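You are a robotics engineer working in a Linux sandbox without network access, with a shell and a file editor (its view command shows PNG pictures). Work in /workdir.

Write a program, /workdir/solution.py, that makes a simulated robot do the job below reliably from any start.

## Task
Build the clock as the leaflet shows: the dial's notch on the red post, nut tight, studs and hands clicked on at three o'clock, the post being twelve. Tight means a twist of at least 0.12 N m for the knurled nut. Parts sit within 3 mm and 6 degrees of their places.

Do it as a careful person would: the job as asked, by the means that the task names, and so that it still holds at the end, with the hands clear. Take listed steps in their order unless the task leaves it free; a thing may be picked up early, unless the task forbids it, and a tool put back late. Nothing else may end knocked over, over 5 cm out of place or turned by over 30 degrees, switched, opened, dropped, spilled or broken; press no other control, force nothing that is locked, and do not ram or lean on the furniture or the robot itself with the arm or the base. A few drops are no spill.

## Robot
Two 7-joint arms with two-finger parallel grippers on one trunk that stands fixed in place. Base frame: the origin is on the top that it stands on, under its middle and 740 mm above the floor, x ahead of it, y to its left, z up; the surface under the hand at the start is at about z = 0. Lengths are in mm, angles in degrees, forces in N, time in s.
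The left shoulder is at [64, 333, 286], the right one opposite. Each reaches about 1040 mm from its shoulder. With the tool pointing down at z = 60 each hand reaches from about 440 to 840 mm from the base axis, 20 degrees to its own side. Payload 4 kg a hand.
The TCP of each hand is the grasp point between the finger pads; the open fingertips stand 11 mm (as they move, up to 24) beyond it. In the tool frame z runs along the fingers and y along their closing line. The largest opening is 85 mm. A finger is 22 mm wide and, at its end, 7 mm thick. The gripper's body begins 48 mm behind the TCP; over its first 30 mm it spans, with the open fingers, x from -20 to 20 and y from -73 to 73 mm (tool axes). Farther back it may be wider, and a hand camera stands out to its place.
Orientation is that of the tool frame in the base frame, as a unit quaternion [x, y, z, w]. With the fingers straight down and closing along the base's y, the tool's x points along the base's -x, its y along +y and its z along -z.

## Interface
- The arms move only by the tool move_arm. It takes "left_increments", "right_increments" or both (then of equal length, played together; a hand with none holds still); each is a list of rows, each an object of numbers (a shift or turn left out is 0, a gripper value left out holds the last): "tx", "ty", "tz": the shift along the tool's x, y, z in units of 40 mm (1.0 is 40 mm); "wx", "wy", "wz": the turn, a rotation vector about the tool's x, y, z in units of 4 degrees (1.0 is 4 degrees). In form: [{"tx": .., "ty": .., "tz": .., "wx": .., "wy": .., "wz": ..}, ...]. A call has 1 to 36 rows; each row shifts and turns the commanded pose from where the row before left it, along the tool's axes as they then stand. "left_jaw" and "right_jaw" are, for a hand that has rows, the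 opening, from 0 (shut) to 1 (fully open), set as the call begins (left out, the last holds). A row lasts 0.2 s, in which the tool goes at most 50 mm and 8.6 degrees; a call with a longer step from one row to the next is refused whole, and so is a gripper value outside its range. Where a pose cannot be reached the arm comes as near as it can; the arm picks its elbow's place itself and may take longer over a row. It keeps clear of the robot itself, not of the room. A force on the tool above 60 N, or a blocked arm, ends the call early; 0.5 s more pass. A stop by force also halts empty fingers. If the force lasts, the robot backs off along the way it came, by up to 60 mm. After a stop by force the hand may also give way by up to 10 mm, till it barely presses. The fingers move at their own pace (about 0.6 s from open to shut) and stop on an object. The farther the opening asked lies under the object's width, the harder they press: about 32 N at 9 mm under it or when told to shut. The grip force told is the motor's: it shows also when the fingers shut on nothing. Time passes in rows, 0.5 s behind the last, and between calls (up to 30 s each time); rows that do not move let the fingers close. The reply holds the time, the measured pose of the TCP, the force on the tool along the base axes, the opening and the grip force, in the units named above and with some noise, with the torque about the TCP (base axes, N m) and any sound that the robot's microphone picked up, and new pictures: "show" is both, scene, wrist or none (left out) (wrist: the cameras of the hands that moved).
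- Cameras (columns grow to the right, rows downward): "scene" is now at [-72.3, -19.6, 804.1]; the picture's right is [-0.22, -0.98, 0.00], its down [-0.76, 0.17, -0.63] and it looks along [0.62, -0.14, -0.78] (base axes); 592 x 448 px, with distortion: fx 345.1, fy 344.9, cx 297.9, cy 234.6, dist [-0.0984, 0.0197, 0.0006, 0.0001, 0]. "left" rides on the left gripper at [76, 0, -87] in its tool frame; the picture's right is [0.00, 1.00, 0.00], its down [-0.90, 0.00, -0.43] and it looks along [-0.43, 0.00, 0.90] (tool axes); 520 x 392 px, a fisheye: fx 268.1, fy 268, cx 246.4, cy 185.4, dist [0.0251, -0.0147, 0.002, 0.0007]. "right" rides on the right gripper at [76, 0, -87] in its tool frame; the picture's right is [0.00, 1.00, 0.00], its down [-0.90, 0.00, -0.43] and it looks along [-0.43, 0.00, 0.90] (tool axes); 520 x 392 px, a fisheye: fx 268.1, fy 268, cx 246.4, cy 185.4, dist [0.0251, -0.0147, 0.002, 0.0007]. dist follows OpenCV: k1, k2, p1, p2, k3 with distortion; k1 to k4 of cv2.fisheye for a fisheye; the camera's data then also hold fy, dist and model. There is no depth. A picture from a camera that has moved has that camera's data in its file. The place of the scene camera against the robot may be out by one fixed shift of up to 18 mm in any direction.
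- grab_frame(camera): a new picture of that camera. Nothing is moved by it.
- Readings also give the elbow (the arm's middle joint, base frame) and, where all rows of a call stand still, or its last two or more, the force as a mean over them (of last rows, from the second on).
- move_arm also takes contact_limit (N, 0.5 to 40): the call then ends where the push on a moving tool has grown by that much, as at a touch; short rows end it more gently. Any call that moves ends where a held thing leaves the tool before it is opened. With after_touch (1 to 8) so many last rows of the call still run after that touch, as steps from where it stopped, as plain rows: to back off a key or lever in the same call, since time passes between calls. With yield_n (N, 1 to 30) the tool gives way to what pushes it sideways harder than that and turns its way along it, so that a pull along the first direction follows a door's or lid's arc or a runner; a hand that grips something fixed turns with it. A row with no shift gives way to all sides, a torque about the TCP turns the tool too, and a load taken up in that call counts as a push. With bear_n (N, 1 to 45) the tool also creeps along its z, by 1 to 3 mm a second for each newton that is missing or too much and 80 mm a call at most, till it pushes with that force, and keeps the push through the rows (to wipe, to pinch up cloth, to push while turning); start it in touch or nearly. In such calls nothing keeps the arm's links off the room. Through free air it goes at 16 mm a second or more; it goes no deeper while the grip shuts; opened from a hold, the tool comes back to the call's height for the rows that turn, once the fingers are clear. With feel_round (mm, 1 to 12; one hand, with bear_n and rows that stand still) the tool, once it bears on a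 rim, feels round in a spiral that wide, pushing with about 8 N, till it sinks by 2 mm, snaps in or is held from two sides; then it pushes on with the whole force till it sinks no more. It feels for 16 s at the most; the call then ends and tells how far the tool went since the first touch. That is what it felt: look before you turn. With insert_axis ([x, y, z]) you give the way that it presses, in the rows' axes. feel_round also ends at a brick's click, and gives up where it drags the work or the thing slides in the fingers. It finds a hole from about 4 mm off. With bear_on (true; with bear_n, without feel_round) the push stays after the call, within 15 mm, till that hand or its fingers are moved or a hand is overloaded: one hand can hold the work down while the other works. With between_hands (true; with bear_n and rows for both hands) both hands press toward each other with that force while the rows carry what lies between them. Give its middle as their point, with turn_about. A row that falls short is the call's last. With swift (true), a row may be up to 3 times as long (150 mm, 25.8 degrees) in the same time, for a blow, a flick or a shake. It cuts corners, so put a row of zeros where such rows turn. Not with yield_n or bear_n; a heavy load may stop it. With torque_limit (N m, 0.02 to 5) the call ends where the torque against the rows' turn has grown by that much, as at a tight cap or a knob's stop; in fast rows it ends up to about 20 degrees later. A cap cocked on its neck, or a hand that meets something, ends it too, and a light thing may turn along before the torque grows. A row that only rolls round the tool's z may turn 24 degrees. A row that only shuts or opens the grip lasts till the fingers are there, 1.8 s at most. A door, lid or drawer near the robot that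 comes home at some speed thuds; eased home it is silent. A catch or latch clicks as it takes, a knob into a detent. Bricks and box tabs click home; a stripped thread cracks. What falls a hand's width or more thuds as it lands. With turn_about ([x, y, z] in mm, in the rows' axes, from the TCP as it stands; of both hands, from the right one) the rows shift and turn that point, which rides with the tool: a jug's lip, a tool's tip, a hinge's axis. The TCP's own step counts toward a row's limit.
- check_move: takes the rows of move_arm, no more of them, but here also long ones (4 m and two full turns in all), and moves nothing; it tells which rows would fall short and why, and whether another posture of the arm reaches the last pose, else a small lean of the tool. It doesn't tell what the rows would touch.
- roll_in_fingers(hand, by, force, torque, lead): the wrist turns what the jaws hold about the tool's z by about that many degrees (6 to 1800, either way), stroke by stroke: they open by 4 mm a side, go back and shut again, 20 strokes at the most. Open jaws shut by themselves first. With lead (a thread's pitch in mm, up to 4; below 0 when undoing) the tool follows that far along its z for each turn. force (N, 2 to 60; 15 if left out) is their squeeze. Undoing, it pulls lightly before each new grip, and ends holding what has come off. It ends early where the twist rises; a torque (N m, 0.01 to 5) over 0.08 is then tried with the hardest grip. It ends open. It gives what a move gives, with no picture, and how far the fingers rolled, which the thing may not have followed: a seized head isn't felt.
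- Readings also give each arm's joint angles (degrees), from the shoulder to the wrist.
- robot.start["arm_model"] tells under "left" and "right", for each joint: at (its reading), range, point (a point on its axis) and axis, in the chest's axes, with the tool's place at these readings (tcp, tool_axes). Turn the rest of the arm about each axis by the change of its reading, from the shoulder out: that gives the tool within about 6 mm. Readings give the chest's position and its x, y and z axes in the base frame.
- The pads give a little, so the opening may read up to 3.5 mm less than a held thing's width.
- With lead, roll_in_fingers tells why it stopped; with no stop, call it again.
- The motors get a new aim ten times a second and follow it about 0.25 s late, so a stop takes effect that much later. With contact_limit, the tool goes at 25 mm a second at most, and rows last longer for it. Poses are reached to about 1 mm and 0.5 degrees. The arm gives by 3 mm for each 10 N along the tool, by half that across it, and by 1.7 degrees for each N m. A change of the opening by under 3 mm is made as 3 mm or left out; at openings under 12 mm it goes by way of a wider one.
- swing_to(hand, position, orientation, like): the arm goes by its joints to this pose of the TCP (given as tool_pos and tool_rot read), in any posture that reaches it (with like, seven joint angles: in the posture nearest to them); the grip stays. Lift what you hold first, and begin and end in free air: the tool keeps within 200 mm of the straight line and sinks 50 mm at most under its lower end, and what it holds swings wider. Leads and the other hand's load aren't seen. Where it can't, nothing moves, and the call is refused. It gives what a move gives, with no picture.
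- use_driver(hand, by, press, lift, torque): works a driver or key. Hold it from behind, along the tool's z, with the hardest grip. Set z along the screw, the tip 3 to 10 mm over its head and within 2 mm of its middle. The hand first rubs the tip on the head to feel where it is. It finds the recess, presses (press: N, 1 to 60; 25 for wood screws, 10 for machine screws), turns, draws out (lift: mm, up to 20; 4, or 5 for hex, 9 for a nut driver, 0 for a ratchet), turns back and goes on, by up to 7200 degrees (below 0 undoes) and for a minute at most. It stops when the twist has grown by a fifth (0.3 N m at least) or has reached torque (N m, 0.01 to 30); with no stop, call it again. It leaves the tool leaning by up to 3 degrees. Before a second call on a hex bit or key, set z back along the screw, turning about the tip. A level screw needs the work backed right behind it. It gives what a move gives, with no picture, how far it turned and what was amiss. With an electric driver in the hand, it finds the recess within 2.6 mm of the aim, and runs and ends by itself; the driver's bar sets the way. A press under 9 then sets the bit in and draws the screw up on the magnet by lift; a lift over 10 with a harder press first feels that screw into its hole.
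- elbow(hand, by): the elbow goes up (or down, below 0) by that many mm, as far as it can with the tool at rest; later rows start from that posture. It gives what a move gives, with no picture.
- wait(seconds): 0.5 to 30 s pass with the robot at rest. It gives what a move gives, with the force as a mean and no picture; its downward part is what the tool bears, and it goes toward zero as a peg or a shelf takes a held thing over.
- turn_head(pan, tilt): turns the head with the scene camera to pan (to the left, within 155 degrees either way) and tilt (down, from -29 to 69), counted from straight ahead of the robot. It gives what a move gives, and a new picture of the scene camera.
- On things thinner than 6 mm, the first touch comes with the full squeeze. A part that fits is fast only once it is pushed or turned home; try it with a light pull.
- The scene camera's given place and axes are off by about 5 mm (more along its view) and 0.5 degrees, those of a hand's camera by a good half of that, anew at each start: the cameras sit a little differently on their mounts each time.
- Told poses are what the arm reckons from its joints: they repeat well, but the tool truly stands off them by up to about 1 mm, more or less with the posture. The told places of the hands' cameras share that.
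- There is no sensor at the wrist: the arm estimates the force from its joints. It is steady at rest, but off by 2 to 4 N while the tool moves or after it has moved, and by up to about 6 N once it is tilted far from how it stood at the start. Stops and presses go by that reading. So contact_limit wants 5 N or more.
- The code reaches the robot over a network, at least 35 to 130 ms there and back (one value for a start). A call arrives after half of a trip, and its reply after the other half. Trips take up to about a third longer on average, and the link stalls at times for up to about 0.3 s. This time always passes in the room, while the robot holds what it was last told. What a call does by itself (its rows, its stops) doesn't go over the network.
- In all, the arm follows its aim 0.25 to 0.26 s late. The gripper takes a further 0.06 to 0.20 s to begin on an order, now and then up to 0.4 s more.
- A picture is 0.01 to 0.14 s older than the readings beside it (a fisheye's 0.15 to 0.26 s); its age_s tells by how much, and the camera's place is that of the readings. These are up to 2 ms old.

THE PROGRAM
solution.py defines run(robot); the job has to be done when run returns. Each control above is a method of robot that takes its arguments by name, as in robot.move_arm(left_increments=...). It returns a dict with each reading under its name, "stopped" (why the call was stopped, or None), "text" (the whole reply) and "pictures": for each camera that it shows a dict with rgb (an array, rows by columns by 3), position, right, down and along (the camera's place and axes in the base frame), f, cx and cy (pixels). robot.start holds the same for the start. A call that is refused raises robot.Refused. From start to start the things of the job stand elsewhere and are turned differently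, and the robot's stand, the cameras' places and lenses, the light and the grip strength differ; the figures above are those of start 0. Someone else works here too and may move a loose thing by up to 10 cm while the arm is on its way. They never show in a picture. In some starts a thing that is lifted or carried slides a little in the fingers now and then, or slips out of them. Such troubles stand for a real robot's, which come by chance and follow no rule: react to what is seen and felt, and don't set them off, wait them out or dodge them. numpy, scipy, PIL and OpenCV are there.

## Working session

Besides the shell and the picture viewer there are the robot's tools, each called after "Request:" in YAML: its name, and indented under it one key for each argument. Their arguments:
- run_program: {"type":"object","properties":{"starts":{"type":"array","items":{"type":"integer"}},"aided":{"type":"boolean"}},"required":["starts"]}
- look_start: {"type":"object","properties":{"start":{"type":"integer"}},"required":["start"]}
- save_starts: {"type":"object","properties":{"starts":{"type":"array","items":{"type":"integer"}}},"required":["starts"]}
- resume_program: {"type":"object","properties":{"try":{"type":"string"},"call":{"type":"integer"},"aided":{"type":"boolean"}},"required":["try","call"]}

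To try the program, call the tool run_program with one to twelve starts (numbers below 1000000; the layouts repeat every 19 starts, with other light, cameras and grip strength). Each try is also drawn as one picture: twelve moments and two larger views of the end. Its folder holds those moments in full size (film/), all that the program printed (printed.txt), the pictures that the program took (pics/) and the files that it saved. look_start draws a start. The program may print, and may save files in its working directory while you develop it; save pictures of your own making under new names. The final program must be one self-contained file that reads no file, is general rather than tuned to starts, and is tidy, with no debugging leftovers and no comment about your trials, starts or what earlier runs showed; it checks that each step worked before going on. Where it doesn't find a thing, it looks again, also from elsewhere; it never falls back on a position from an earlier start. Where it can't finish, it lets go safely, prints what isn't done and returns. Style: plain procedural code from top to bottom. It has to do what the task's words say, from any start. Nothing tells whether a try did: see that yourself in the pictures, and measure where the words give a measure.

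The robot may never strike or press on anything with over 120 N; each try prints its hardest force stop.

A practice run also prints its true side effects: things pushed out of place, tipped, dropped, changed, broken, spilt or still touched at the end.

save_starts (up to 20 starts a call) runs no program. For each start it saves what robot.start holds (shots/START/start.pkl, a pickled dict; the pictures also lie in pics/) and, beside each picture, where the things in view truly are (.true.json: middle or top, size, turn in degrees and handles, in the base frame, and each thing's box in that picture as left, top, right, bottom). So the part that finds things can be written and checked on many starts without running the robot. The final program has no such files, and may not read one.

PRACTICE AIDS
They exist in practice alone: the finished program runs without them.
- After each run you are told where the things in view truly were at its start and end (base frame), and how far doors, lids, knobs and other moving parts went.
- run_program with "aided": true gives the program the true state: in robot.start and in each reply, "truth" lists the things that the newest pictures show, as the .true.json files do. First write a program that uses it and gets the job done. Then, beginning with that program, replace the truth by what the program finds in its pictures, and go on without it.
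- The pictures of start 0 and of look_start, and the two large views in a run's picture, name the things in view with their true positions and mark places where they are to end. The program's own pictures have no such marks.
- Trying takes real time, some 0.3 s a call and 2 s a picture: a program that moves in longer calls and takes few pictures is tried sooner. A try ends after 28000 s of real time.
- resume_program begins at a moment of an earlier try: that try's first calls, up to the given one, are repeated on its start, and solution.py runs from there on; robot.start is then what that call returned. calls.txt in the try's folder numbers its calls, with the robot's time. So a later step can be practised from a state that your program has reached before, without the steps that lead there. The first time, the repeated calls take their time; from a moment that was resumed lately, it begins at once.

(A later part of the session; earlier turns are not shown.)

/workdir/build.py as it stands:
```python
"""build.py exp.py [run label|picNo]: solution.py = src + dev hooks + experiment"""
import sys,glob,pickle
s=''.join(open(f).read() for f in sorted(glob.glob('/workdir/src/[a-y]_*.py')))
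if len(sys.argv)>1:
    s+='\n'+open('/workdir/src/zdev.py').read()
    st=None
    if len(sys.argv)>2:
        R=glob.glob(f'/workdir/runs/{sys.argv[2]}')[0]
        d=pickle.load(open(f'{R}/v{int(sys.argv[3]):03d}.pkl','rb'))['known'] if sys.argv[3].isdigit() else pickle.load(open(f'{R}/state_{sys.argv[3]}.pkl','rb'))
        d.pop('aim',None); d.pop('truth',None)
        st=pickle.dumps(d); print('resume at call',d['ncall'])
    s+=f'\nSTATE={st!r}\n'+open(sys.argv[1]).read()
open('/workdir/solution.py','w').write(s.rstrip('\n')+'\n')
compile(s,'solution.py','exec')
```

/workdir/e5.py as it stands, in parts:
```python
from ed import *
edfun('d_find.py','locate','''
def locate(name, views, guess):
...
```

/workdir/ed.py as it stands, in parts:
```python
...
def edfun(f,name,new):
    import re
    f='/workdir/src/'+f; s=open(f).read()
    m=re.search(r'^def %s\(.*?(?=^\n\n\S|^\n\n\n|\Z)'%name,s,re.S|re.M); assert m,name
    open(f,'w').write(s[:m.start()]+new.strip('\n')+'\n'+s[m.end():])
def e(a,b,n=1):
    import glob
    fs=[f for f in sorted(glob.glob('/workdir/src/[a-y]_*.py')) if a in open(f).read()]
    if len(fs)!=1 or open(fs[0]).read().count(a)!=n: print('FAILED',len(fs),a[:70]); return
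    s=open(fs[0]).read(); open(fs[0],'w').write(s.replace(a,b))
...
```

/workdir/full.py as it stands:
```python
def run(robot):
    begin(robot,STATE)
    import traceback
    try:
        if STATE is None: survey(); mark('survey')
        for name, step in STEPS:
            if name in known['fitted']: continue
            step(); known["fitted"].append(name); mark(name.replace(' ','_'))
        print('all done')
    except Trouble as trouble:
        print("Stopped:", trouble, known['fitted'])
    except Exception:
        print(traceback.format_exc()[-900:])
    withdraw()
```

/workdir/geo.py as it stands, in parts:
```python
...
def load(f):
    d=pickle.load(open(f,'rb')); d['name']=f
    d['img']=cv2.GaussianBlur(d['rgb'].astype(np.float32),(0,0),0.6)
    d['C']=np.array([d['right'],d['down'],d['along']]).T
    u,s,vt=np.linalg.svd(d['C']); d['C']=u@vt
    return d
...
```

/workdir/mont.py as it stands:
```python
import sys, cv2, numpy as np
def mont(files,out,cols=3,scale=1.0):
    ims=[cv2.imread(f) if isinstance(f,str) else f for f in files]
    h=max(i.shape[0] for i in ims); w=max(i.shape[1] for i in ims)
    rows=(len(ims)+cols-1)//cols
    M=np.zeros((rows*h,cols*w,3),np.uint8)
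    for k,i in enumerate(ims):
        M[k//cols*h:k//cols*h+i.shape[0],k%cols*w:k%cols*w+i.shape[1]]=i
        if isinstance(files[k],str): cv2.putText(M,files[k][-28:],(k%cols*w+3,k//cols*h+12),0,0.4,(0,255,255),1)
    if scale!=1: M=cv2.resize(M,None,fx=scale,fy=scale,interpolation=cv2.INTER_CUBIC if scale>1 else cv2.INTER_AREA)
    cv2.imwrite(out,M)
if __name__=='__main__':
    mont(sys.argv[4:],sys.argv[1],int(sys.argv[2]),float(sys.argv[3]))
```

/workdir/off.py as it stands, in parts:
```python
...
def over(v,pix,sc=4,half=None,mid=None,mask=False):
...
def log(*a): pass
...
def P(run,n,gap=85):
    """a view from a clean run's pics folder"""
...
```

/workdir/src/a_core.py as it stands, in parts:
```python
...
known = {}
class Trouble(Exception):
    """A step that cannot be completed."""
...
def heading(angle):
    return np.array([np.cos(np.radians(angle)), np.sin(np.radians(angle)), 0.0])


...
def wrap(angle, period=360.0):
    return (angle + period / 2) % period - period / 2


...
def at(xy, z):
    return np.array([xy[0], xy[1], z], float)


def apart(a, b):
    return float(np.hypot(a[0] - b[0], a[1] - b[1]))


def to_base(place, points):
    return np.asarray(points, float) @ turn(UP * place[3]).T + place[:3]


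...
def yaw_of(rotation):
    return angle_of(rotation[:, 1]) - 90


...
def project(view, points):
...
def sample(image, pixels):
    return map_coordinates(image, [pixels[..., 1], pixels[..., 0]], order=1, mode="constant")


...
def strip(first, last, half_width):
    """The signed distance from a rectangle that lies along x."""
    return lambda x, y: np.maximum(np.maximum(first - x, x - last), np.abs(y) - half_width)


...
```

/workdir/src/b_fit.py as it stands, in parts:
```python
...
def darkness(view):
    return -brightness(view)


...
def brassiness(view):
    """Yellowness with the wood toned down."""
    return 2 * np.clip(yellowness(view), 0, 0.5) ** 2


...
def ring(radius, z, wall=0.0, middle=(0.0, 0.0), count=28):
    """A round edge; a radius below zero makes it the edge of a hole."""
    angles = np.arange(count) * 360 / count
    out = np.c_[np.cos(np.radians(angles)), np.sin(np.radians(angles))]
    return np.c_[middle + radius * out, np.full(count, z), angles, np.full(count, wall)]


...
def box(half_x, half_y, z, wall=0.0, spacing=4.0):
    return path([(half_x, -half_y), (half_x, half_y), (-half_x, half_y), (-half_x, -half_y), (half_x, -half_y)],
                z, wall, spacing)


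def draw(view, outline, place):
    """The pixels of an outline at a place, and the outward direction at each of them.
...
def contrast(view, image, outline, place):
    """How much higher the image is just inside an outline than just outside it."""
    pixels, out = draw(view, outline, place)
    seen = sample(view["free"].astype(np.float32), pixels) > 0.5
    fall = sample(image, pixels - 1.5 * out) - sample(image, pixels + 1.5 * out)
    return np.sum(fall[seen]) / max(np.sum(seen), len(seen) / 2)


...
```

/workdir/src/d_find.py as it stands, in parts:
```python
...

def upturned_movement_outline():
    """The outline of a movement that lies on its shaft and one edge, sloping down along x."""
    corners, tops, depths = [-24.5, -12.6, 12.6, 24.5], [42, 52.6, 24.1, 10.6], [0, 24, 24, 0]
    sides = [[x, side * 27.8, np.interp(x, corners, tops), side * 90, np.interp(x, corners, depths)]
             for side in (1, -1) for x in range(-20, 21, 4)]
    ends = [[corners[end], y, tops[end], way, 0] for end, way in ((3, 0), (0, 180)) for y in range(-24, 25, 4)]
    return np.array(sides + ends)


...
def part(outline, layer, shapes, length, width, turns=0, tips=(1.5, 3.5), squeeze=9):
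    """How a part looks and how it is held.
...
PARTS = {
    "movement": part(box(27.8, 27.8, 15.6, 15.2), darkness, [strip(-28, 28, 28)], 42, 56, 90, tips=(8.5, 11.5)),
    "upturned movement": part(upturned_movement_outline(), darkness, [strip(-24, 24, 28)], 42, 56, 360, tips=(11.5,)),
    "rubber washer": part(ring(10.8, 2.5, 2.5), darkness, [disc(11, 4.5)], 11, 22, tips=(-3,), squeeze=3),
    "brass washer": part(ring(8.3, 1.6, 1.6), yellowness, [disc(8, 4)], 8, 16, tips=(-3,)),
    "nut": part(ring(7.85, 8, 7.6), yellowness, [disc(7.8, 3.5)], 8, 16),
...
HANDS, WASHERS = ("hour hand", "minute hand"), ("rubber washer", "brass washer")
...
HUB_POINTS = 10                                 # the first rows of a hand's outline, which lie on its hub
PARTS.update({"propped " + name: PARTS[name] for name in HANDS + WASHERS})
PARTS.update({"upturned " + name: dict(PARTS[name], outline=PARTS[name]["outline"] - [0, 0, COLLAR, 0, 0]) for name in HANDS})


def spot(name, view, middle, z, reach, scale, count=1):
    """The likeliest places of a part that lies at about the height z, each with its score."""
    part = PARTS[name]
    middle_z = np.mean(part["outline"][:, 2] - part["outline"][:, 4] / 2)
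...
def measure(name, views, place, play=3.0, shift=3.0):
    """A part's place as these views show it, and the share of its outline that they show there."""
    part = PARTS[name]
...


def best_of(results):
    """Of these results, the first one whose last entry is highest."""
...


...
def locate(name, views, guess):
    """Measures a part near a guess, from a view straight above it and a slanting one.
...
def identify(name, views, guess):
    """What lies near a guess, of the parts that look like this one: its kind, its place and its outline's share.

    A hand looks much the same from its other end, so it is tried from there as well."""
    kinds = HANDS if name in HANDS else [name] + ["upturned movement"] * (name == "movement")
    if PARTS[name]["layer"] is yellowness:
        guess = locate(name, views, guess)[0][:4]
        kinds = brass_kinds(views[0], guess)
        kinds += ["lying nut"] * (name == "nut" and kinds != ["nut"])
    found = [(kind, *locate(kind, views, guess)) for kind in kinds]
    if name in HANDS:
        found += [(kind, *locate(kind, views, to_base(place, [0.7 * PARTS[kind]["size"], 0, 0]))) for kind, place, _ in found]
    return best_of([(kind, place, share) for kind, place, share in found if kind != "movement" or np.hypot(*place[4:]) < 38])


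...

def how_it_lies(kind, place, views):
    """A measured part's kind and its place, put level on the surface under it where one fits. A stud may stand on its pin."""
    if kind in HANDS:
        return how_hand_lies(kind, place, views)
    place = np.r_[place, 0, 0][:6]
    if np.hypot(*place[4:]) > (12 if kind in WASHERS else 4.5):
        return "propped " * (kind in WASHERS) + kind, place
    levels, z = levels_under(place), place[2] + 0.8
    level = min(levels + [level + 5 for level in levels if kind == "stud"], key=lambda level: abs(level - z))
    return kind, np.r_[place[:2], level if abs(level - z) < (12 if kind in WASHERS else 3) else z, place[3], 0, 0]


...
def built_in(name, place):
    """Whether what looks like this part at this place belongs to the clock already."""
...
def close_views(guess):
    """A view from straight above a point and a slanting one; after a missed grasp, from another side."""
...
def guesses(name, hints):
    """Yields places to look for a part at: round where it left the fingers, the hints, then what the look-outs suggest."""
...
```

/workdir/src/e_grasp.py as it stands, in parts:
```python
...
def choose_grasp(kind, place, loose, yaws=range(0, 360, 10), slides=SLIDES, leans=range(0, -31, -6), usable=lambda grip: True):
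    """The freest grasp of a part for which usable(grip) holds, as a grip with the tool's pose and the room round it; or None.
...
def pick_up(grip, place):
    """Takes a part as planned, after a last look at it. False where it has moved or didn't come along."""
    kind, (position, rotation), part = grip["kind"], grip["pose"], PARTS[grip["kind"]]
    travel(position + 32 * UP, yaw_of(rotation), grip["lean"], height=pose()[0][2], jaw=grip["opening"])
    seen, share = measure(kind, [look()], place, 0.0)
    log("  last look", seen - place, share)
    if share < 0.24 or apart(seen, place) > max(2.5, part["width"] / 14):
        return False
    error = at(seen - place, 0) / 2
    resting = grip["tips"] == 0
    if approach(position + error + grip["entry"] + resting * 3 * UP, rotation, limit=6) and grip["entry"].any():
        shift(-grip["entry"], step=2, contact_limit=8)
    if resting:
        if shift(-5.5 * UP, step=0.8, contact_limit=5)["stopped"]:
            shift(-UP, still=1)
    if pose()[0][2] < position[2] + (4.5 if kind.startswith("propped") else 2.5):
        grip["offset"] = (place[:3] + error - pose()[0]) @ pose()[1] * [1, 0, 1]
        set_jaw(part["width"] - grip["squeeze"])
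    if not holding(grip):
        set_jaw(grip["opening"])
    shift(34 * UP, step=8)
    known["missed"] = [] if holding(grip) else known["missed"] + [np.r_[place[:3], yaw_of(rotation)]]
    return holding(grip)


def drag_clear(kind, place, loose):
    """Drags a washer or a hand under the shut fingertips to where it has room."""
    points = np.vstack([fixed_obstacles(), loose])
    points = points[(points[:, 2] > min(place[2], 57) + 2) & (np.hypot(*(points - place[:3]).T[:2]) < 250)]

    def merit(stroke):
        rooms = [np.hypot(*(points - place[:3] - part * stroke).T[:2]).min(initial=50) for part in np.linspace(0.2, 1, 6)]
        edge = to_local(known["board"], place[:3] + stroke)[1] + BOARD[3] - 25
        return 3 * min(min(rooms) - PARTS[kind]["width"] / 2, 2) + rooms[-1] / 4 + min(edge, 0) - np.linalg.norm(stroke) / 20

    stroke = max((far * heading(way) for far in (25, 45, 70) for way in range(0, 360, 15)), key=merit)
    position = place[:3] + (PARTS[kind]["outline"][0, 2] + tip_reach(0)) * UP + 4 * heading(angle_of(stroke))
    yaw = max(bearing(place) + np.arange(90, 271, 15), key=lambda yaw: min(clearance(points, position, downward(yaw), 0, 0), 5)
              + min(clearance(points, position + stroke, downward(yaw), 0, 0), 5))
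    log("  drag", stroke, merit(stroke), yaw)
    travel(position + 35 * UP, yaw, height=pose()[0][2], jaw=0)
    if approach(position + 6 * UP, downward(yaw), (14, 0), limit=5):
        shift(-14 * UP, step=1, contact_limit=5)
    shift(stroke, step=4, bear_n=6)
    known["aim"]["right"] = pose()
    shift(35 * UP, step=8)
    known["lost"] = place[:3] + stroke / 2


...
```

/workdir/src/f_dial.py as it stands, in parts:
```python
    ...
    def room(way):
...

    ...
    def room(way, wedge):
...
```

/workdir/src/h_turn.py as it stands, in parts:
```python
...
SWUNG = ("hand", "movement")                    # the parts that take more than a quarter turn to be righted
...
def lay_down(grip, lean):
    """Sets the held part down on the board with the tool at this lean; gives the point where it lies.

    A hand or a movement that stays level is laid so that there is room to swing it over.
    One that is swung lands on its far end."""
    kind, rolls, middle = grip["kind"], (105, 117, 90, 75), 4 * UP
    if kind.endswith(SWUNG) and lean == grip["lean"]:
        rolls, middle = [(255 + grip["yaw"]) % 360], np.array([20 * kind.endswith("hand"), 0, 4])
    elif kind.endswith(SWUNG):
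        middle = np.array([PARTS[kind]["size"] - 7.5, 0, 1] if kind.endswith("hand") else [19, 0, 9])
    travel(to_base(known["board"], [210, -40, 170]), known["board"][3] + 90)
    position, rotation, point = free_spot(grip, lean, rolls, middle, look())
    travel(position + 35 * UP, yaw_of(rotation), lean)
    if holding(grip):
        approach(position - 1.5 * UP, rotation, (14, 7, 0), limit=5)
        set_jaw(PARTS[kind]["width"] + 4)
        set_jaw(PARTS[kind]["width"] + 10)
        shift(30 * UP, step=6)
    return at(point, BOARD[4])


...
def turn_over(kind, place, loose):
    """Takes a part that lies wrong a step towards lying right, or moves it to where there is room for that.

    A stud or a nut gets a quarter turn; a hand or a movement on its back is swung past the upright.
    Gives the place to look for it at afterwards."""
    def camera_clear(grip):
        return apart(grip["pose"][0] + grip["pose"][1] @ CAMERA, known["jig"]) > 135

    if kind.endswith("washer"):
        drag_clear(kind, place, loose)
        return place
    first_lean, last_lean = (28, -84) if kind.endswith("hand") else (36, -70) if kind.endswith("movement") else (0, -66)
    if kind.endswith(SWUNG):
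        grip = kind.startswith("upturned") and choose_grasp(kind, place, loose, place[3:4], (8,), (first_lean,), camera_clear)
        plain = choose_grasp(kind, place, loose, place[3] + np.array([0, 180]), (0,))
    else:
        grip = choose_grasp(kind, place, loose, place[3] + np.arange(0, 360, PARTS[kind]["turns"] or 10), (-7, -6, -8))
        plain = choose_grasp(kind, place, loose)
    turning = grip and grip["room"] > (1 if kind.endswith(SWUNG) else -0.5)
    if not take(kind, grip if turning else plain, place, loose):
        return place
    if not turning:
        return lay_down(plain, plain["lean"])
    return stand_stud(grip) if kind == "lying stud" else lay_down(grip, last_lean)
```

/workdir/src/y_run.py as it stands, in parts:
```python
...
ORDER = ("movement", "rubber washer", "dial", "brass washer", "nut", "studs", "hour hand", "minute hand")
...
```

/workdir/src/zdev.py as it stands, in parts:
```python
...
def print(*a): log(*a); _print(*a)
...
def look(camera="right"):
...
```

View /workdir/v/m1.png

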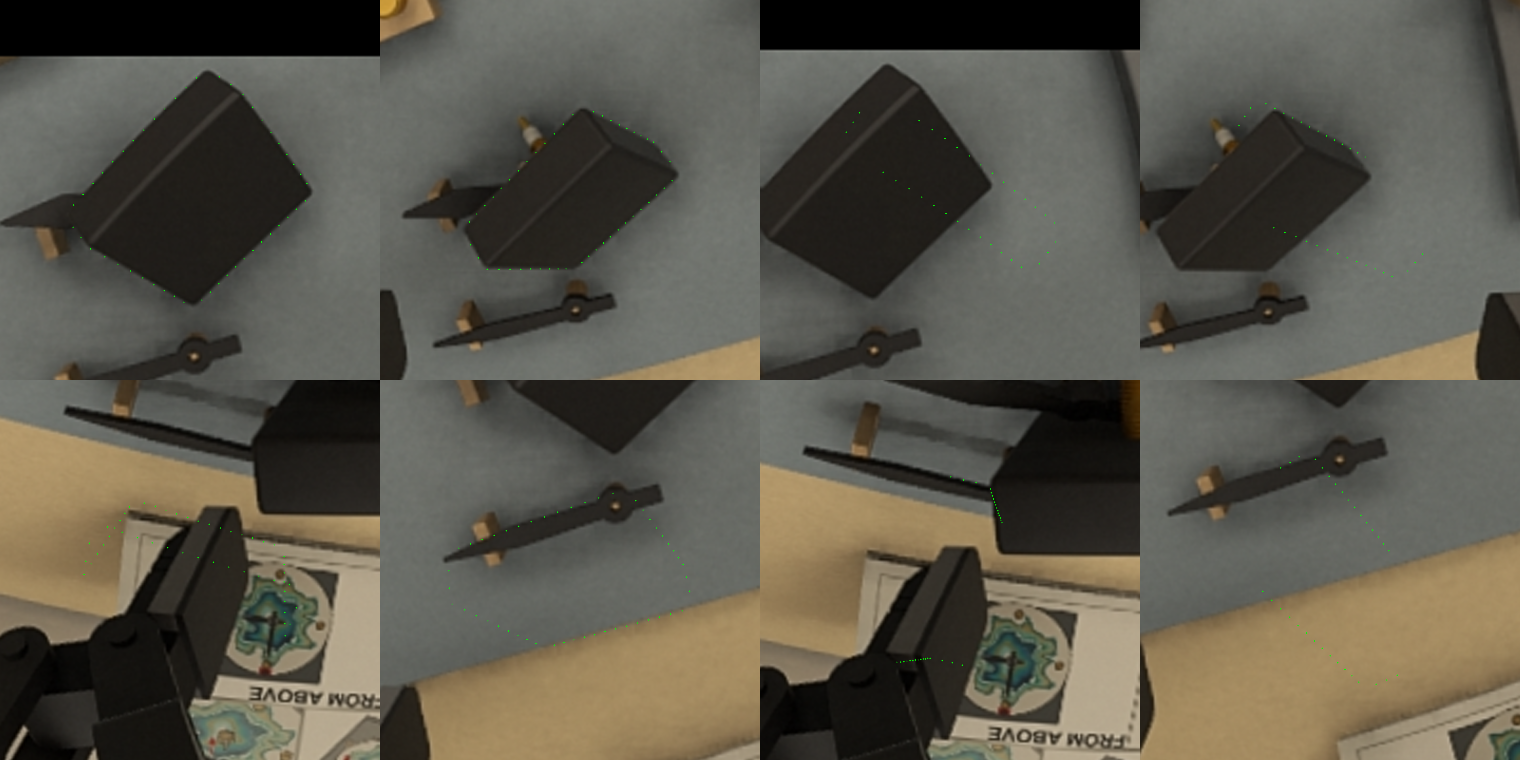

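```bash
cd /workdir && cat > o4.py <<'E'
from off import *
st=pickle.load(open('runs/076_start216/state_survey.pkl','rb'))
known.update(st); known['missed']=[]
k='upturned movement'
ims=[]
for a,b,c in ((50,52,55),(57,59,62),(64,66,69)):
    A,B,C=P('075_start216',a),P('075_start216',b),P('075_start216',c,69)
    kind,place,share=identify('movement',[A,B],at(B['tool'][0],6))
    kind,place=how_it_lies(kind,place,[A,B])
    seen,share=measure(kind,[C],place,0.0)
    print(kind,place,seen-place,share,C['tool'][0],yaw_of(C['tool'][1]))
    ims+=[over(C,draw(C,PARTS[k]['outline'],p)[0],half=130,mid=(245,180),sc=3,mask=True) for p in (place,seen)]
cv2.imwrite('v/m1.png',np.hstack(ims[:2]))
E
python o4.py
```

```text
upturned movement [ 560.63 -357.04    6.    251.77    0.      0.  ] [-0.61  1.7   0.   -4.21  0.    0.  ] 0.11363636363636363 [ 562.06 -352.94   71.38] -108.42565374571235
upturned movement [ 560.69 -357.44    6.    251.8     0.      0.  ] [ 1.21  0.63  0.   -0.38  0.    0.  ] 0.20454545454545456 [ 562.2  -353.58   71.09] -108.43455398105746
upturned movement [ 560.8  -357.29    6.    251.64    0.      0.  ] [-0.51  0.67  0.   -0.37  0.    0.  ] 0.16279069767441862 [ 561.78 -354.38   71.24] -108.43282785122575
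```

View /workdir/v/m1.png

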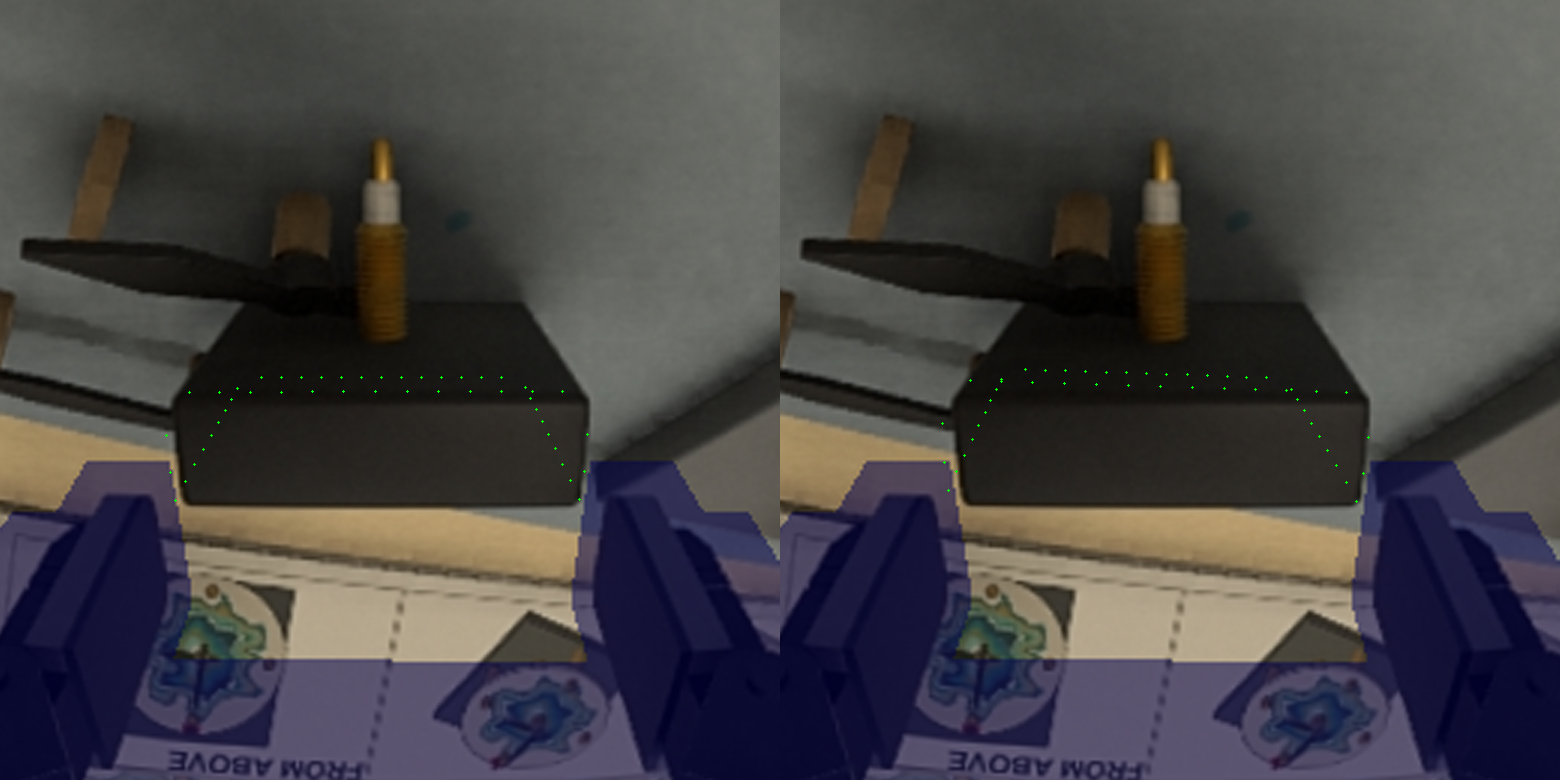

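```bash
cd /workdir && cat > p3.py <<'E'
from ed import *
e('''    "rubber washer": part(ring(10.8''','''    "standing movement": part(box(7.8, 27.8, 55.6, 55.2), darkness, [strip(-11, 11, 33)], 42, 56, 180, tips=(20,)),
    "rubber washer": part(ring(10.8''')
e('''def upturned_movement_outline():''','''def on_edge(outline):
    """The two faces of a hand's blade as it stands on its edge."""
    blade = [row for side in (1, -1) for row in outline[HUB_POINTS:] if side * row[1] > 1.5 and row[0] > -16]
    return np.array([[x, np.sign(y), 6 + abs(y), 90 * np.sign(y), 2 * abs(y)] for x, y, *_ in blade])


def upturned_movement_outline():''')
e('''for name in HANDS})


def spot(''','''for name in HANDS})
PARTS.update({"standing " + name: part(on_edge(PARTS[name]["outline"]), darkness, [strip(-16, tip, 1.5), strip(-6, 6, 3.5)],
                                       tip, 12, 360) for name, tip in zip(HANDS, (43, 62))})


def spot(''')
e('''    kinds = HANDS if name in HANDS else [name] + ["upturned movement"] * (name == "movement")''',
'''    kinds = HANDS if name in HANDS else [name] + ["upturned movement", "standing movement"] * (name == "movement")''')
e('''def how_it_lies(kind, place, views):''','''def shaft_behind(place, views):
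    """The place of a movement that stands on its side, taken so that its shaft points against its yaw."""
    def brass(place):
        shaft = to_base(place, [[-far, 0, 28] for far in range(10, 26, 2)])
        return sum(sample(brassiness(view), project(view, shaft)).sum() for view in views)

    return max(place, place * [1, 1, 1, 1, -1, -1] + [0, 0, 0, 180, 0, 0], key=brass)


def how_it_lies(kind, place, views):''')
e('''    place = np.r_[place, 0, 0][:6]
''','''    place = shaft_behind(place, views) if kind == "standing movement" else np.r_[place, 0, 0][:6]
''')
edfun('d_find.py','find','''def standing_hand(kind, views, guess):
    """The place of a hand on its edge, and how much darker than the ground it is on the side where that shows least."""
    place, _ = locate(kind, views, spot(kind, views[0], guess, guess[2], 60, 0.9)[0][0])
    sides = np.split(PARTS[kind]["outline"], 2)
    return place, min(np.mean([contrast(view, darkness(view), side, place) for view in views]) for side in sides)


def find(name, hints=()):
    """Searches for a loose part; gives its kind, its place and the two close views of it.

    A hand on its edge is a mere line, so it is only looked for where nothing else was recognised."""
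    tried, unclear = [], []
    for guess in guesses(name, hints):
        if all(apart(guess, other) > 8 for other in tried):
            tried.append(guess)
            views = close_views(guess)
            kind, place, share = identify(name, views, guess)
            log("  found", kind, place, share)
            if share <= (0.4 if name == "stud" else 0.45):
                unclear.append((views, guess))
            elif kind.endswith(name) and not (name in ("stud", "minute hand") and built_in(name, place)):
                return (*how_it_lies(kind, place, views), views)
    if name in HANDS and unclear:
        views, place, dark = best_of([(views, *standing_hand("standing " + name, views, guess)) for views, guess in unclear])
        log("  standing", place, dark)
        if dark > 0.05:
            return "standing " + name, place, views
    raise Trouble("the %s is nowhere in sight" % name)
''')
e('''    """Takes a part as planned, after a last look at it. False where it has moved or didn't come along."""''',
'''    """Takes a part as planned, after a last look at it. False where it has moved or didn't come along.

    The look is left out where the tool leans so far forward that it shows the part from below."""''')
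e('''    seen, share = measure(kind, [look()], place, 0.0)
    log("  last look"''','''    seen, share = measure(kind, [look()], place, 0.0) if grip["lean"] < 30 else (place, 1.0)
    log("  last look"''')
e('''    """Drags a washer or a hand under the shut fingertips to where it has room."""''',
'''    """Drags a washer or a hand under the shut fingertips to where it has room; one on its edge crosswise, to lay it flat."""''')
e('''    stroke = max((far * heading(way) for far in (25, 45, 70) for way in range(0, 360, 15)), key=merit)''',
'''    ways = [way for way in range(0, 360, 15) if not kind.startswith("standing") or abs(wrap(way - place[3], 180)) > 50]
    stroke = max((far * heading(way) for far in (25, 45, 70) for way in ways), key=merit)''')
e('''    if kind.endswith("washer"):
        drag_clear(kind, place, loose)
        return place
    first_lean, last_lean = (28, -84) if kind.endswith("hand") else (36, -70) if kind.endswith("movement") else (0, -66)
    if kind.endswith(SWUNG):
        grip = kind.startswith("upturned") and choose_grasp(kind, place, loose, place[3:4], (8,), (first_lean,), camera_clear)
''','''    if kind.endswith("washer") or kind.startswith("standing") and kind.endswith("hand"):
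        drag_clear(kind, place, loose)
        return place
    first_lean, last_lean = (28, -84) if kind.endswith("hand") else (36, -70) if kind == "upturned movement" else (0, -66)
    if kind.endswith(SWUNG):
        slides = (8 if kind.startswith("upturned") else 0,)
        grip = not kind.startswith("propped") and choose_grasp(kind, place, loose, place[3:4], slides, (first_lean,), camera_clear)
''')
e('''    elif kind.endswith(SWUNG):
        middle = np.array(''','''    elif kind.startswith("upturned"):
        middle = np.array(''')
E
python p3.py && cat > o2.py <<'E'
from off import *
st=pickle.load(open('runs/076_start209/state_survey.pkl','rb'))
known.update(st); known['fitted']=list(ORDER[:7]); known['studded']=[0,90,180,270]; known['missed']=[]
ns=sorted(int(f[-13:-10]) for f in glob.glob('runs/075_start209/pics/*_right.png'))
ns=[n for n in ns if n>=437]
vs={n:P('075_start209',n) for n in ns}
print(PARTS['standing hour hand']['outline'].shape,PARTS['standing hour hand']['outline'][[0,-1]])
for a,b in zip(ns,ns[1:]):
    A,B=vs[a],vs[b]
    if A['tool'][0][2]<150 and B['tool'][0][2]<150 and abs(apart(A['tool'][0],B['tool'][0])-76)<4:
        g=at(B['tool'][0],10)
        t=time.time(); print(a,b,*standing_hand('standing minute hand',[A,B],g),time.time()-t)
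st.update(fitted=list(ORDER[:7]),studded=[0,90,180,270],clicks=5,counted=5,missed=[],dragged=False,lost=None)
pickle.dump(st,open('runs/076_start209/state_X.pkl','wb'))
E
python o2.py
```

```text
(28, 5) [[ -8.8    1.     9.2   90.     6.4 ]
 [ 37.12  -1.     8.06 -90.     4.12]]
439 441 [ 437.47 -251.16    5.56  191.57    0.      3.81] 0.13197234429811178 1.7673892974853516
443 445 [ 501.93 -294.51   24.51   60.73    0.     -2.53] -0.0059050286846949645 1.7486190795898438
449 451 [ 438.47 -250.88    5.57  191.58    0.      2.61] 0.11887475063926295 1.7862894535064697
453 455 [ 619.4  -245.66   11.06  331.95    0.     -2.63] 0.013880686781667022 1.7899584770202637
460 462 [ 493.86 -358.85   -6.32   92.27    0.      8.66] 0.03230854712034527 1.8620407581329346
464 466 [ 438.08 -251.07    3.99  191.34    0.      1.15] 0.1128050308478506 1.8165249824523926
470 472 [ 451.9  -147.88   14.48  134.28    0.     -0.49] 0.015463689440175107 1.8262066841125488
478 480 [439.77 -99.62   6.34 313.65   0.     2.49] 0.06694829045680531 1.7543818950653076
485 487 [ 613.99 -406.41   31.     30.83    0.    -24.47] -0.018101526296090503 1.780327558517456
489 491 [ 620.93 -245.84   26.8   326.31    0.     -1.93] 0.019282633536740354 1.793238878250122
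495 497 [ 438.32 -251.17    5.29  191.26    0.      0.41] 0.12033689774964984 1.786017894744873
499 501 [ 574.1  -294.29    2.35    5.08    0.     -6.12] 0.037774692408572466 1.8337695598602295
503 505 [ 595.63 -359.59   23.57   35.25    0.      6.78] 0.004004403767798112 1.8238389492034912
```

```bash
cd /workdir && python -c "
from ed import *
e('if dark > 0.05:','if dark > 0.07:')" && python build.py full.py 076_start209 X
```

```text
resume at call 16
```

Request:
resume_program:
  try: "075_start209"
  call: 392
  aided: true

```text
start 209: the program ran to its end; ended at 906 s after 96 calls; force stops 0; side effects: none; picture: runs/077_start209/film.png
truly, at the start (base frame, mm): clock jig middle [583.0, -328.0, 38.0], turned 134.0 degrees; clock movement middle [527.0, -117.0, 30.0], turned -41.0 degrees; rubber washer middle [498.0, -69.0, 17.0], turned 134.0 degrees; poured dial middle [744.0, -485.0, 39.0], turned 99.0 degrees; brass washer middle [464.0, -33.0, 17.0], turned 134.0 degrees; knurled nut middle [523.0, -193.0, 10.0], turned 104.0 degrees; hour stud middle [431.0, -137.0, 13.0], turned -152.0 degrees; hour stud middle [543.0, -53.0, 13.0], turned 35.0 degrees; hour stud middle [491.0, -30.0, 13.0], turned 170.0 degrees; hour stud middle [474.0, 3.0, 13.0], turned 62.0 degrees; hour hand middle [417.0, -204.0, 21.0], turned 134.0 degrees; minute hand middle [371.0, -236.0, 21.0], turned 44.0 degrees; leaflet middle [471.0, -609.0, 133.0], turned 138.0 degrees; clock work board middle [603.0, -309.0, 18.0], turned 134.0 degrees
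truly, at the end (base frame, mm): clock jig middle [583.0, -329.0, 38.0], turned 134.0 degrees; clock movement middle [587.0, -324.0, 60.0], turned 134.0 degrees; rubber washer middle [586.0, -325.0, 54.0], turned 20.0 degrees; poured dial middle [587.0, -325.0, 58.0], turned 134.0 degrees; brass washer middle [586.0, -324.0, 62.0], turned 5.0 degrees; knurled nut middle [587.0, -324.0, 66.0], turned 48.0 degrees; hour stud middle [539.0, -276.0, 62.0], turned 123.0 degrees; hour stud middle [636.0, -277.0, 62.0], turned -146.0 degrees; hour stud middle [537.0, -373.0, 62.0], turned 166.0 degrees; hour stud middle [635.0, -374.0, 62.0], turned 147.0 degrees; hour hand middle [577.0, -314.0, 74.0], turned 134.0 degrees; minute hand middle [570.0, -342.0, 81.0], turned 136.0 degrees; clock work board middle [604.0, -309.0, 18.0], turned 134.0 degrees
all done
```

```bash
cd /workdir && grep -v "^   \[" runs/077_start209/log.txt | cut -c1-190 | grep -v candidates | tail -22; grep -A8 "  drag" runs/077_start209/log.txt | cut -c1-170; python build.py full.py 076_start216 survey
```

```text
  found hour hand [ 547.32 -289.88   23.26  101.04    0.    -29.72] 0.3384615384615385
  found minute hand [487.49 -69.24  11.98 135.09   0.    -0.31] 0.2631578947368421
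  found hour hand [ 635.78 -254.74    8.11  150.32    0.     30.08] 0.3
  found hour hand [ 621.54 -401.01   -1.2    21.27    0.      9.64] 0.21794871794871795
  found minute hand [ 590.23 -225.46    7.74  324.7     0.      0.35] 0.21929824561403508
  found hour hand [ 561.88 -360.35   57.09    2.03    0.      4.16] 0.36666666666666664
  standing [ 437.21 -251.23    5.26  191.54    0.      1.31] 0.11982883277692294
  drag [ 12.5  -21.65   0.  ] 16.063465806577124 101.79552787364361
  found minute hand [ 444.24 -263.26    4.95  208.81    0.      1.28] 0.9649122807017544
  lies 5.840944963610057 2.8494173055819028 -0.8629588944805509
  grasp ({'lean': 0, 'yaw': 0.0, 'offset': [0.0, 0.0, 25.5], 'tips': 1.2, 'entry': [-0.0, -0.0, 0.0], 'squeeze': 9, 'room': 3, 'opening': 22}, np.float64(-151.19290659637056))
  last look [0.86 0.4  0.   0.13 0.   0.  ] 0.9649122807017544
  in hand minute hand [-0.25  0.18] 0.5957446808510638 true 23.523328347914187
  track [-0.19 -0.64  0.    0.04] 0.9052631578947369
  lowered to [ 0.34 -0.14  1.69]
  track [-0.24  0.05  0.   -0.01] 0.9215686274509803
  height minute hand [-0.58  0.28 -2.74  1.18] 0.7818181818181819
  pressed to [ 0.42  0.35 -0.48] [-4.6  3.3 15.3] True
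  track [ 0.19  0.02  0.   -0.01] 0.8737864077669902
  height minute hand [-0.1   0.17  0.95  2.02] 0.6739130434782609
== mark minute_hand call 110
all done
  drag [ 12.5  -21.65   0.  ] 16.063465806577124 101.79552787364361
   [71] t846 {right: 20, right_jaw: 0.0} p[439.3, -254.6, 73.3] e[ 0.1  0.1 -0.2] F[-2.5, 1.8, -2.3] g0.0/29.7  
   [72] t847 {right: 1} p[439.8, -254.6, 58.1] e[ 0.6  0.1 -0.4] F[-2.4, 0.0, -1.5] g0.0/30.4  
   [73] t849 {right: 6, cl: 5} p[439.4, -254.0, 44.6] e[ 0.6  0.8 -0.2] F[-2.1, -0.8, -2.6] g0.0/29.4  
   [74] t851 {right: 15, cl: 5} p[439.4, -254.6, 41.4] e[ 0.6  0.2 10.6] F[-2.5, -0.4, -2.0] g0.0/27.3 stopped in row 8 (right hand): the force on the tool changed by as 
   [75] t853 {right: 7, bear_n: 6} p[451.7, -275.2, 35.1] e[-0.2  1.1 -6.3] F[-4.9, 4.5, 8.4] g0.0/26.6  
   [76] t855 {right: 5} p[451.9, -276.6, 65.5] e[ 0.2 -1.4 -4.6] F[0.1, 2.3, -3.4] g0.0/30.0  
   [77] t860 {right: 24, right_jaw: 1.0} p[443.9, -262.3, 184.0] e[ 0.4 -0.2 -6. ] F[-2.5, 1.5, -4.9] g85.0/0.0  
   [78] pic 35 right ['look_out', 'guesses']
resume at call 16
```

Request:
resume_program:
  try: "075_start216"
  call: 35
  aided: true

```text
start 216: the program ran to its end; ended at 892 s after 476 calls; force stops 0; side effects: none; picture: runs/078_start216/film.png
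truly, at the start (base frame, mm): clock jig middle [707.0, -455.0, 38.0], turned 134.0 degrees; clock movement middle [423.0, -214.0, 30.0], turned 50.0 degrees; rubber washer middle [623.0, -195.0, 17.0], turned 134.0 degrees; poured dial middle [869.0, -612.0, 39.0], turned 99.0 degrees; brass washer middle [589.0, -159.0, 17.0], turned 134.0 degrees; knurled nut middle [713.0, -301.0, 10.0], turned -158.0 degrees; hour stud middle [593.0, -272.0, 19.0], turned -46.0 degrees; hour stud middle [615.0, -151.0, 13.0], turned 163.0 degrees; hour stud middle [535.0, -247.0, 13.0], turned -64.0 degrees; hour stud middle [540.0, -105.0, 13.0], turned -38.0 degrees; hour hand middle [542.0, -331.0, 21.0], turned 134.0 degrees; minute hand middle [496.0, -362.0, 21.0], turned 44.0 degrees; leaflet middle [483.0, -651.0, 133.0], turned 140.0 degrees
truly, at the end (base frame, mm): clock jig middle [708.0, -455.0, 38.0], turned 134.0 degrees; clock movement middle [592.0, -328.0, 30.0], turned -57.0 degrees; rubber washer middle [592.0, -327.0, 24.0], turned -174.0 degrees; poured dial middle [592.0, -329.0, 28.0], turned -56.0 degrees; brass washer middle [592.0, -328.0, 32.0], turned -150.0 degrees; knurled nut middle [592.0, -328.0, 36.0], turned -40.0 degrees; hour stud middle [535.0, -367.0, 32.0], turned 130.0 degrees; hour stud middle [645.0, -292.0, 38.0], turned -19.0 degrees; hour stud middle [554.0, -271.0, 32.0], turned 21.0 degrees; hour hand middle [536.0, -325.0, 12.0], turned 88.0 degrees; minute hand middle [496.0, -362.0, 21.0], turned 44.0 degrees; clock work board middle [728.0, -435.0, 18.0], turned 134.0 degrees; leaflet middle [483.0, -651.0, 133.0], turned 140.0 degrees
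Stopped: the jig has gone out of sight ['movement', 'rubber washer', 'dial', 'brass washer', 'nut']
```

```bash
cd /workdir && grep -v "^   \[" runs/078_start216/log.txt | cut -c1-220 | head -40; head -20 runs/078_start216/truth.txt | sed 's/; /\n   /g' | grep -E "pic|movement|hour hand" | cut -c1-100 | paste - - - | cut -c1-230
```

```text
  candidates movement [(0.04, [181.0, 71.0, 10.0]), (0.04, [48.0, 18.0, 9.0]), (0.03, [-2.0, -31.0, 9.0]), (0.03, [216.0, 54.0, 9.0]), (0.02, [51.0, 48.0, 10.0]), (0.02, [17.0, 109.0, 10.0])]
  candidates movement [(0.05, [165.0, 64.0, 10.0]), (0.05, [-5.0, 87.0, 8.0]), (0.04, [48.0, 30.0, 9.0]), (0.04, [190.0, 68.0, 10.0]), (0.03, [48.0, -2.0, 9.0]), (0.02, [279.0, 24.0, 10.0])]
  found upturned movement [ 560.79 -357.47    4.1   251.62   -0.18    1.55] 0.875
  grasp ({'lean': 36, 'yaw': 0.0, 'offset': [17.0, 0.0, 29.5], 'tips': 11.5, 'entry': [-0.0, -0.0, 0.0], 'squeeze': 9, 'room': 3, 'opening': 69}, np.float64(-108.3822910136899))
  last look [0. 0. 0. 0. 0. 0.] 1.0
  free spot 102.22886478947699 [175. -80.  13.] -270.0
  found movement [ 661.03 -233.02   11.16    7.7    10.06   -3.11] 0.9711538461538461
  grasp ({'lean': 0, 'yaw': 180.0, 'offset': [0.0, 0.0, 28.2], 'tips': 8.5, 'entry': [-0.0, -0.0, 0.0], 'squeeze': 9, 'room': 3, 'opening': 69}, np.float64(-172.0285553939784))
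  last look [-0.43  0.1   0.    0.3   0.    0.  ] 0.9615384615384616
  in hand movement [1.39 0.  ] 0.8 true -0.8093912319070549
  track [-0.13  0.27  0.    0.03] 0.6640625
  movement at [-0.01 -1.09  4.26]
  track [-0.24 -0.42  0.   -0.02] 1.0
  movement seat [-0.01 -0.33 33.62  0.05] 0.8839285714285714 [  0.02  -0.62   0.   135.92]
== mark movement call 65
  candidates rubber washer [(0.15, [245.0, -92.0, 11.0]), (0.05, [20.0, 60.0, 10.0]), (0.04, [266.0, 8.0, 10.0]), (0.04, [183.0, 120.0, 10.0]), (0.04, [186.0, 63.0, 10.0]), (0.03, [235.0, 117.0, 10.0])]
  found rubber washer [ 623.94 -194.81   15.21    0.  ] 1.0
  grasp ({'lean': 0, 'yaw': 300.0, 'offset': [0.0, 0.0, 21.0], 'tips': -3, 'entry': [0.0, -0.0, 0.0], 'squeeze': 3, 'room': 3, 'opening': 32}, np.float64(-59.999999999999986))
  last look [-0.39  0.63  0.    0.    0.    0.  ] 0.8571428571428571
  in hand rubber washer [-0.47  0.  ] 0.7857142857142857 true 0.7905143867356045
  track [-0.12  0.47  0.   -0.03] 0.8488372093023255
  threaded to 56.5019043066613 [ 0.54 -0.15  4.5 ]
  track [ 0.84 -0.35  0.   -0.06] 0.9772727272727273
  pressed to [1.14 0.2  2.8 ] [-2.5 -0.7  9.6] False
  pressed to [ 0.84 -0.5   0.91] [-5.2  0.3  9.3] False
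  washer step 1.8916059072781906
== mark rubber_washer call 108
  dial [ 869.43 -611.91   36.    189.17] 0.9494949494949495
  pinch rooms [15, 12, 6, 5, -6, -16, -20, -18, -6, 4]
  dial way 289.16234717249995 final 286.99029617988447 missing 36.992470170138915
  dial [ 872.   -612.99   36.    226.63] 0.9595959595959596
  pinch rooms [16, 13, 8, 6, -5, -17, -19, -19, -6, 5]
  dial way 289.16234717249995 final 286.99029617988447 missing -0.4658682837194874
  track [ 0.17 -0.2   0.    0.05] 0.9770114942528736
  dial lowered to [ 0.06  0.2  65.91]
  dial on jig [ -0.08  -0.65  54.42 359.49  -0.2   -0.02] 0.861271676300578
== mark dial call 139
  candidates brass washer [(0.19, [295.0, -91.0, 11.0]), (0.15, [107.0, -82.0, 10.0]), (0.1, [211.0, -12.0, 10.0]), (0.08, [369.0, -97.0, 10.0]), (0.07, [60.0, 29.0, 10.0]), (0.07, [267.0, 10.0, 10.0])]
  found brass washer [ 589.09 -158.97   14.81    0.  ] 0.8392857142857143
  grasp ({'lean': 0, 'yaw': 310.0, 'offset': [-5.0, 0.0, 21.2], 'tips': -3, 'entry': [-7.1, 8.4, -0.0], 'squeeze': 9, 'room': 3.0, 'opening': 26}, np.float64(-50.00000000000001))
pic 8: clock jig [707.0, -455.0, 38.0] y134.0 t0	   clock movement [564.0, -347.0, 23.0] y-108.0 t131	   hour hand [545.0, -330.0, 26.0] y122.0 t15
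pic 9: clock jig [707.0, -455.0, 38.0] y134.0 t0	   clock movement [564.0, -347.0, 23.0] y-108.0 t131	   hour hand [545.0, -330.0, 26.0] y122.0 t15
pic 10: clock jig [707.0, -455.0, 38.0] y134.0 t0	   clock movement [564.0, -347.0, 23.0] y-108.0 t131	   hour hand [545.0, -330.0, 26.0] y122.0 t15
pic 11: clock jig [707.0, -455.0, 38.0] y134.0 t0	   clock movement [564.0, -347.0, 23.0] y-108.0 t131	   hour hand [545.0, -330.0, 26.0] y122.0 t15
pic 12: clock jig [707.0, -455.0, 38.0] y134.0 t0	   clock movement [622.0, -244.0, 161.0] y-131.0 t94	   hour hand [544.0, -329.0, 21.0] y123.0 t0
pic 13: clock jig [707.0, -455.0, 38.0] y134.0 t0	   clock movement [661.0, -238.0, 35.0] y-82.0 t11	   hour hand [544.0, -329.0, 21.0] y123.0 t0
pic 14: clock jig [707.0, -455.0, 38.0] y134.0 t0	   clock movement [661.0, -238.0, 35.0] y-82.0 t11	   hour hand [544.0, -329.0, 21.0] y123.0 t0
pic 15: clock jig [707.0, -455.0, 38.0] y134.0 t0	   clock movement [661.0, -238.0, 35.0] y-82.0 t11	   hour hand [544.0, -329.0, 21.0] y123.0 t0
pic 16: clock jig [707.0, -455.0, 38.0] y134.0 t0	   clock movement [671.0, -285.0, 121.0] y149.0 t4	   hour hand [544.0, -329.0, 21.0] y123.0 t0
pic 17: clock jig [707.0, -455.0, 38.0] y134.0 t0	   clock movement [711.0, -451.0, 120.0] y134.0 t4	   hour hand [544.0, -329.0, 21.0] y123.0 t0
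pic 18: clock jig [707.0, -455.0, 38.0] y134.0 t0	   clock movement [711.0, -452.0, 60.0] y134.0 t0	   hour hand [544.0, -329.0, 21.0] y123.0 t0
pic 19: clock jig [707.0, -455.0, 38.0] y134.0 t0	   clock movement [711.0, -452.0, 60.0] y134.0 t0	   hour hand [544.0, -329.0, 21.0] y123.0 t0
pic 20: clock jig [707.0, -455.0, 38.0] y134.0 t0	   clock movement [711.0, -452.0, 60.0] y134.0 t0	   hour hand [544.0, -329.0, 21.0] y123.0 t0
pic 21: clock jig [707.0, -455.0, 38.0] y134.0 t0	   clock movement [711.0, -452.0, 60.0] y134.0 t0	   hour hand [544.0, -329.0, 21.0] y123.0 t0
pic 22: clock jig [707.0, -455.0, 38.0] y134.0 t0	   clock movement [711.0, -452.0, 60.0] y134.0 t0	   hour hand [544.0, -329.0, 21.0] y123.0 t0
pic 23: clock jig [707.0, -455.0, 38.0] y134.0 t0	   clock movement [711.0, -452.0, 60.0] y134.0 t0	   hour hand [544.0, -329.0, 21.0] y123.0 t0
pic 24: clock jig [707.0, -455.0, 38.0] y134.0 t0	   clock movement [711.0, -452.0, 60.0] y134.0 t0	   hour hand [544.0, -329.0, 21.0] y123.0 t0
pic 25: clock jig [707.0, -455.0, 38.0] y134.0 t0	   clock movement [711.0, -452.0, 60.0] y134.0 t0	   hour hand [544.0, -329.0, 21.0] y123.0 t0
pic 26: clock jig [707.0, -455.0, 38.0] y134.0 t0	   clock movement [711.0, -451.0, 60.0] y134.0 t0	   hour hand [544.0, -329.0, 21.0] y123.0 t0
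pic 27: clock jig [707.0, -455.0, 38.0] y134.0 t0	   clock movement [711.0, -451.0, 60.0] y134.0 t0	   hour hand [544.0, -329.0, 21.0] y123.0 t0
```

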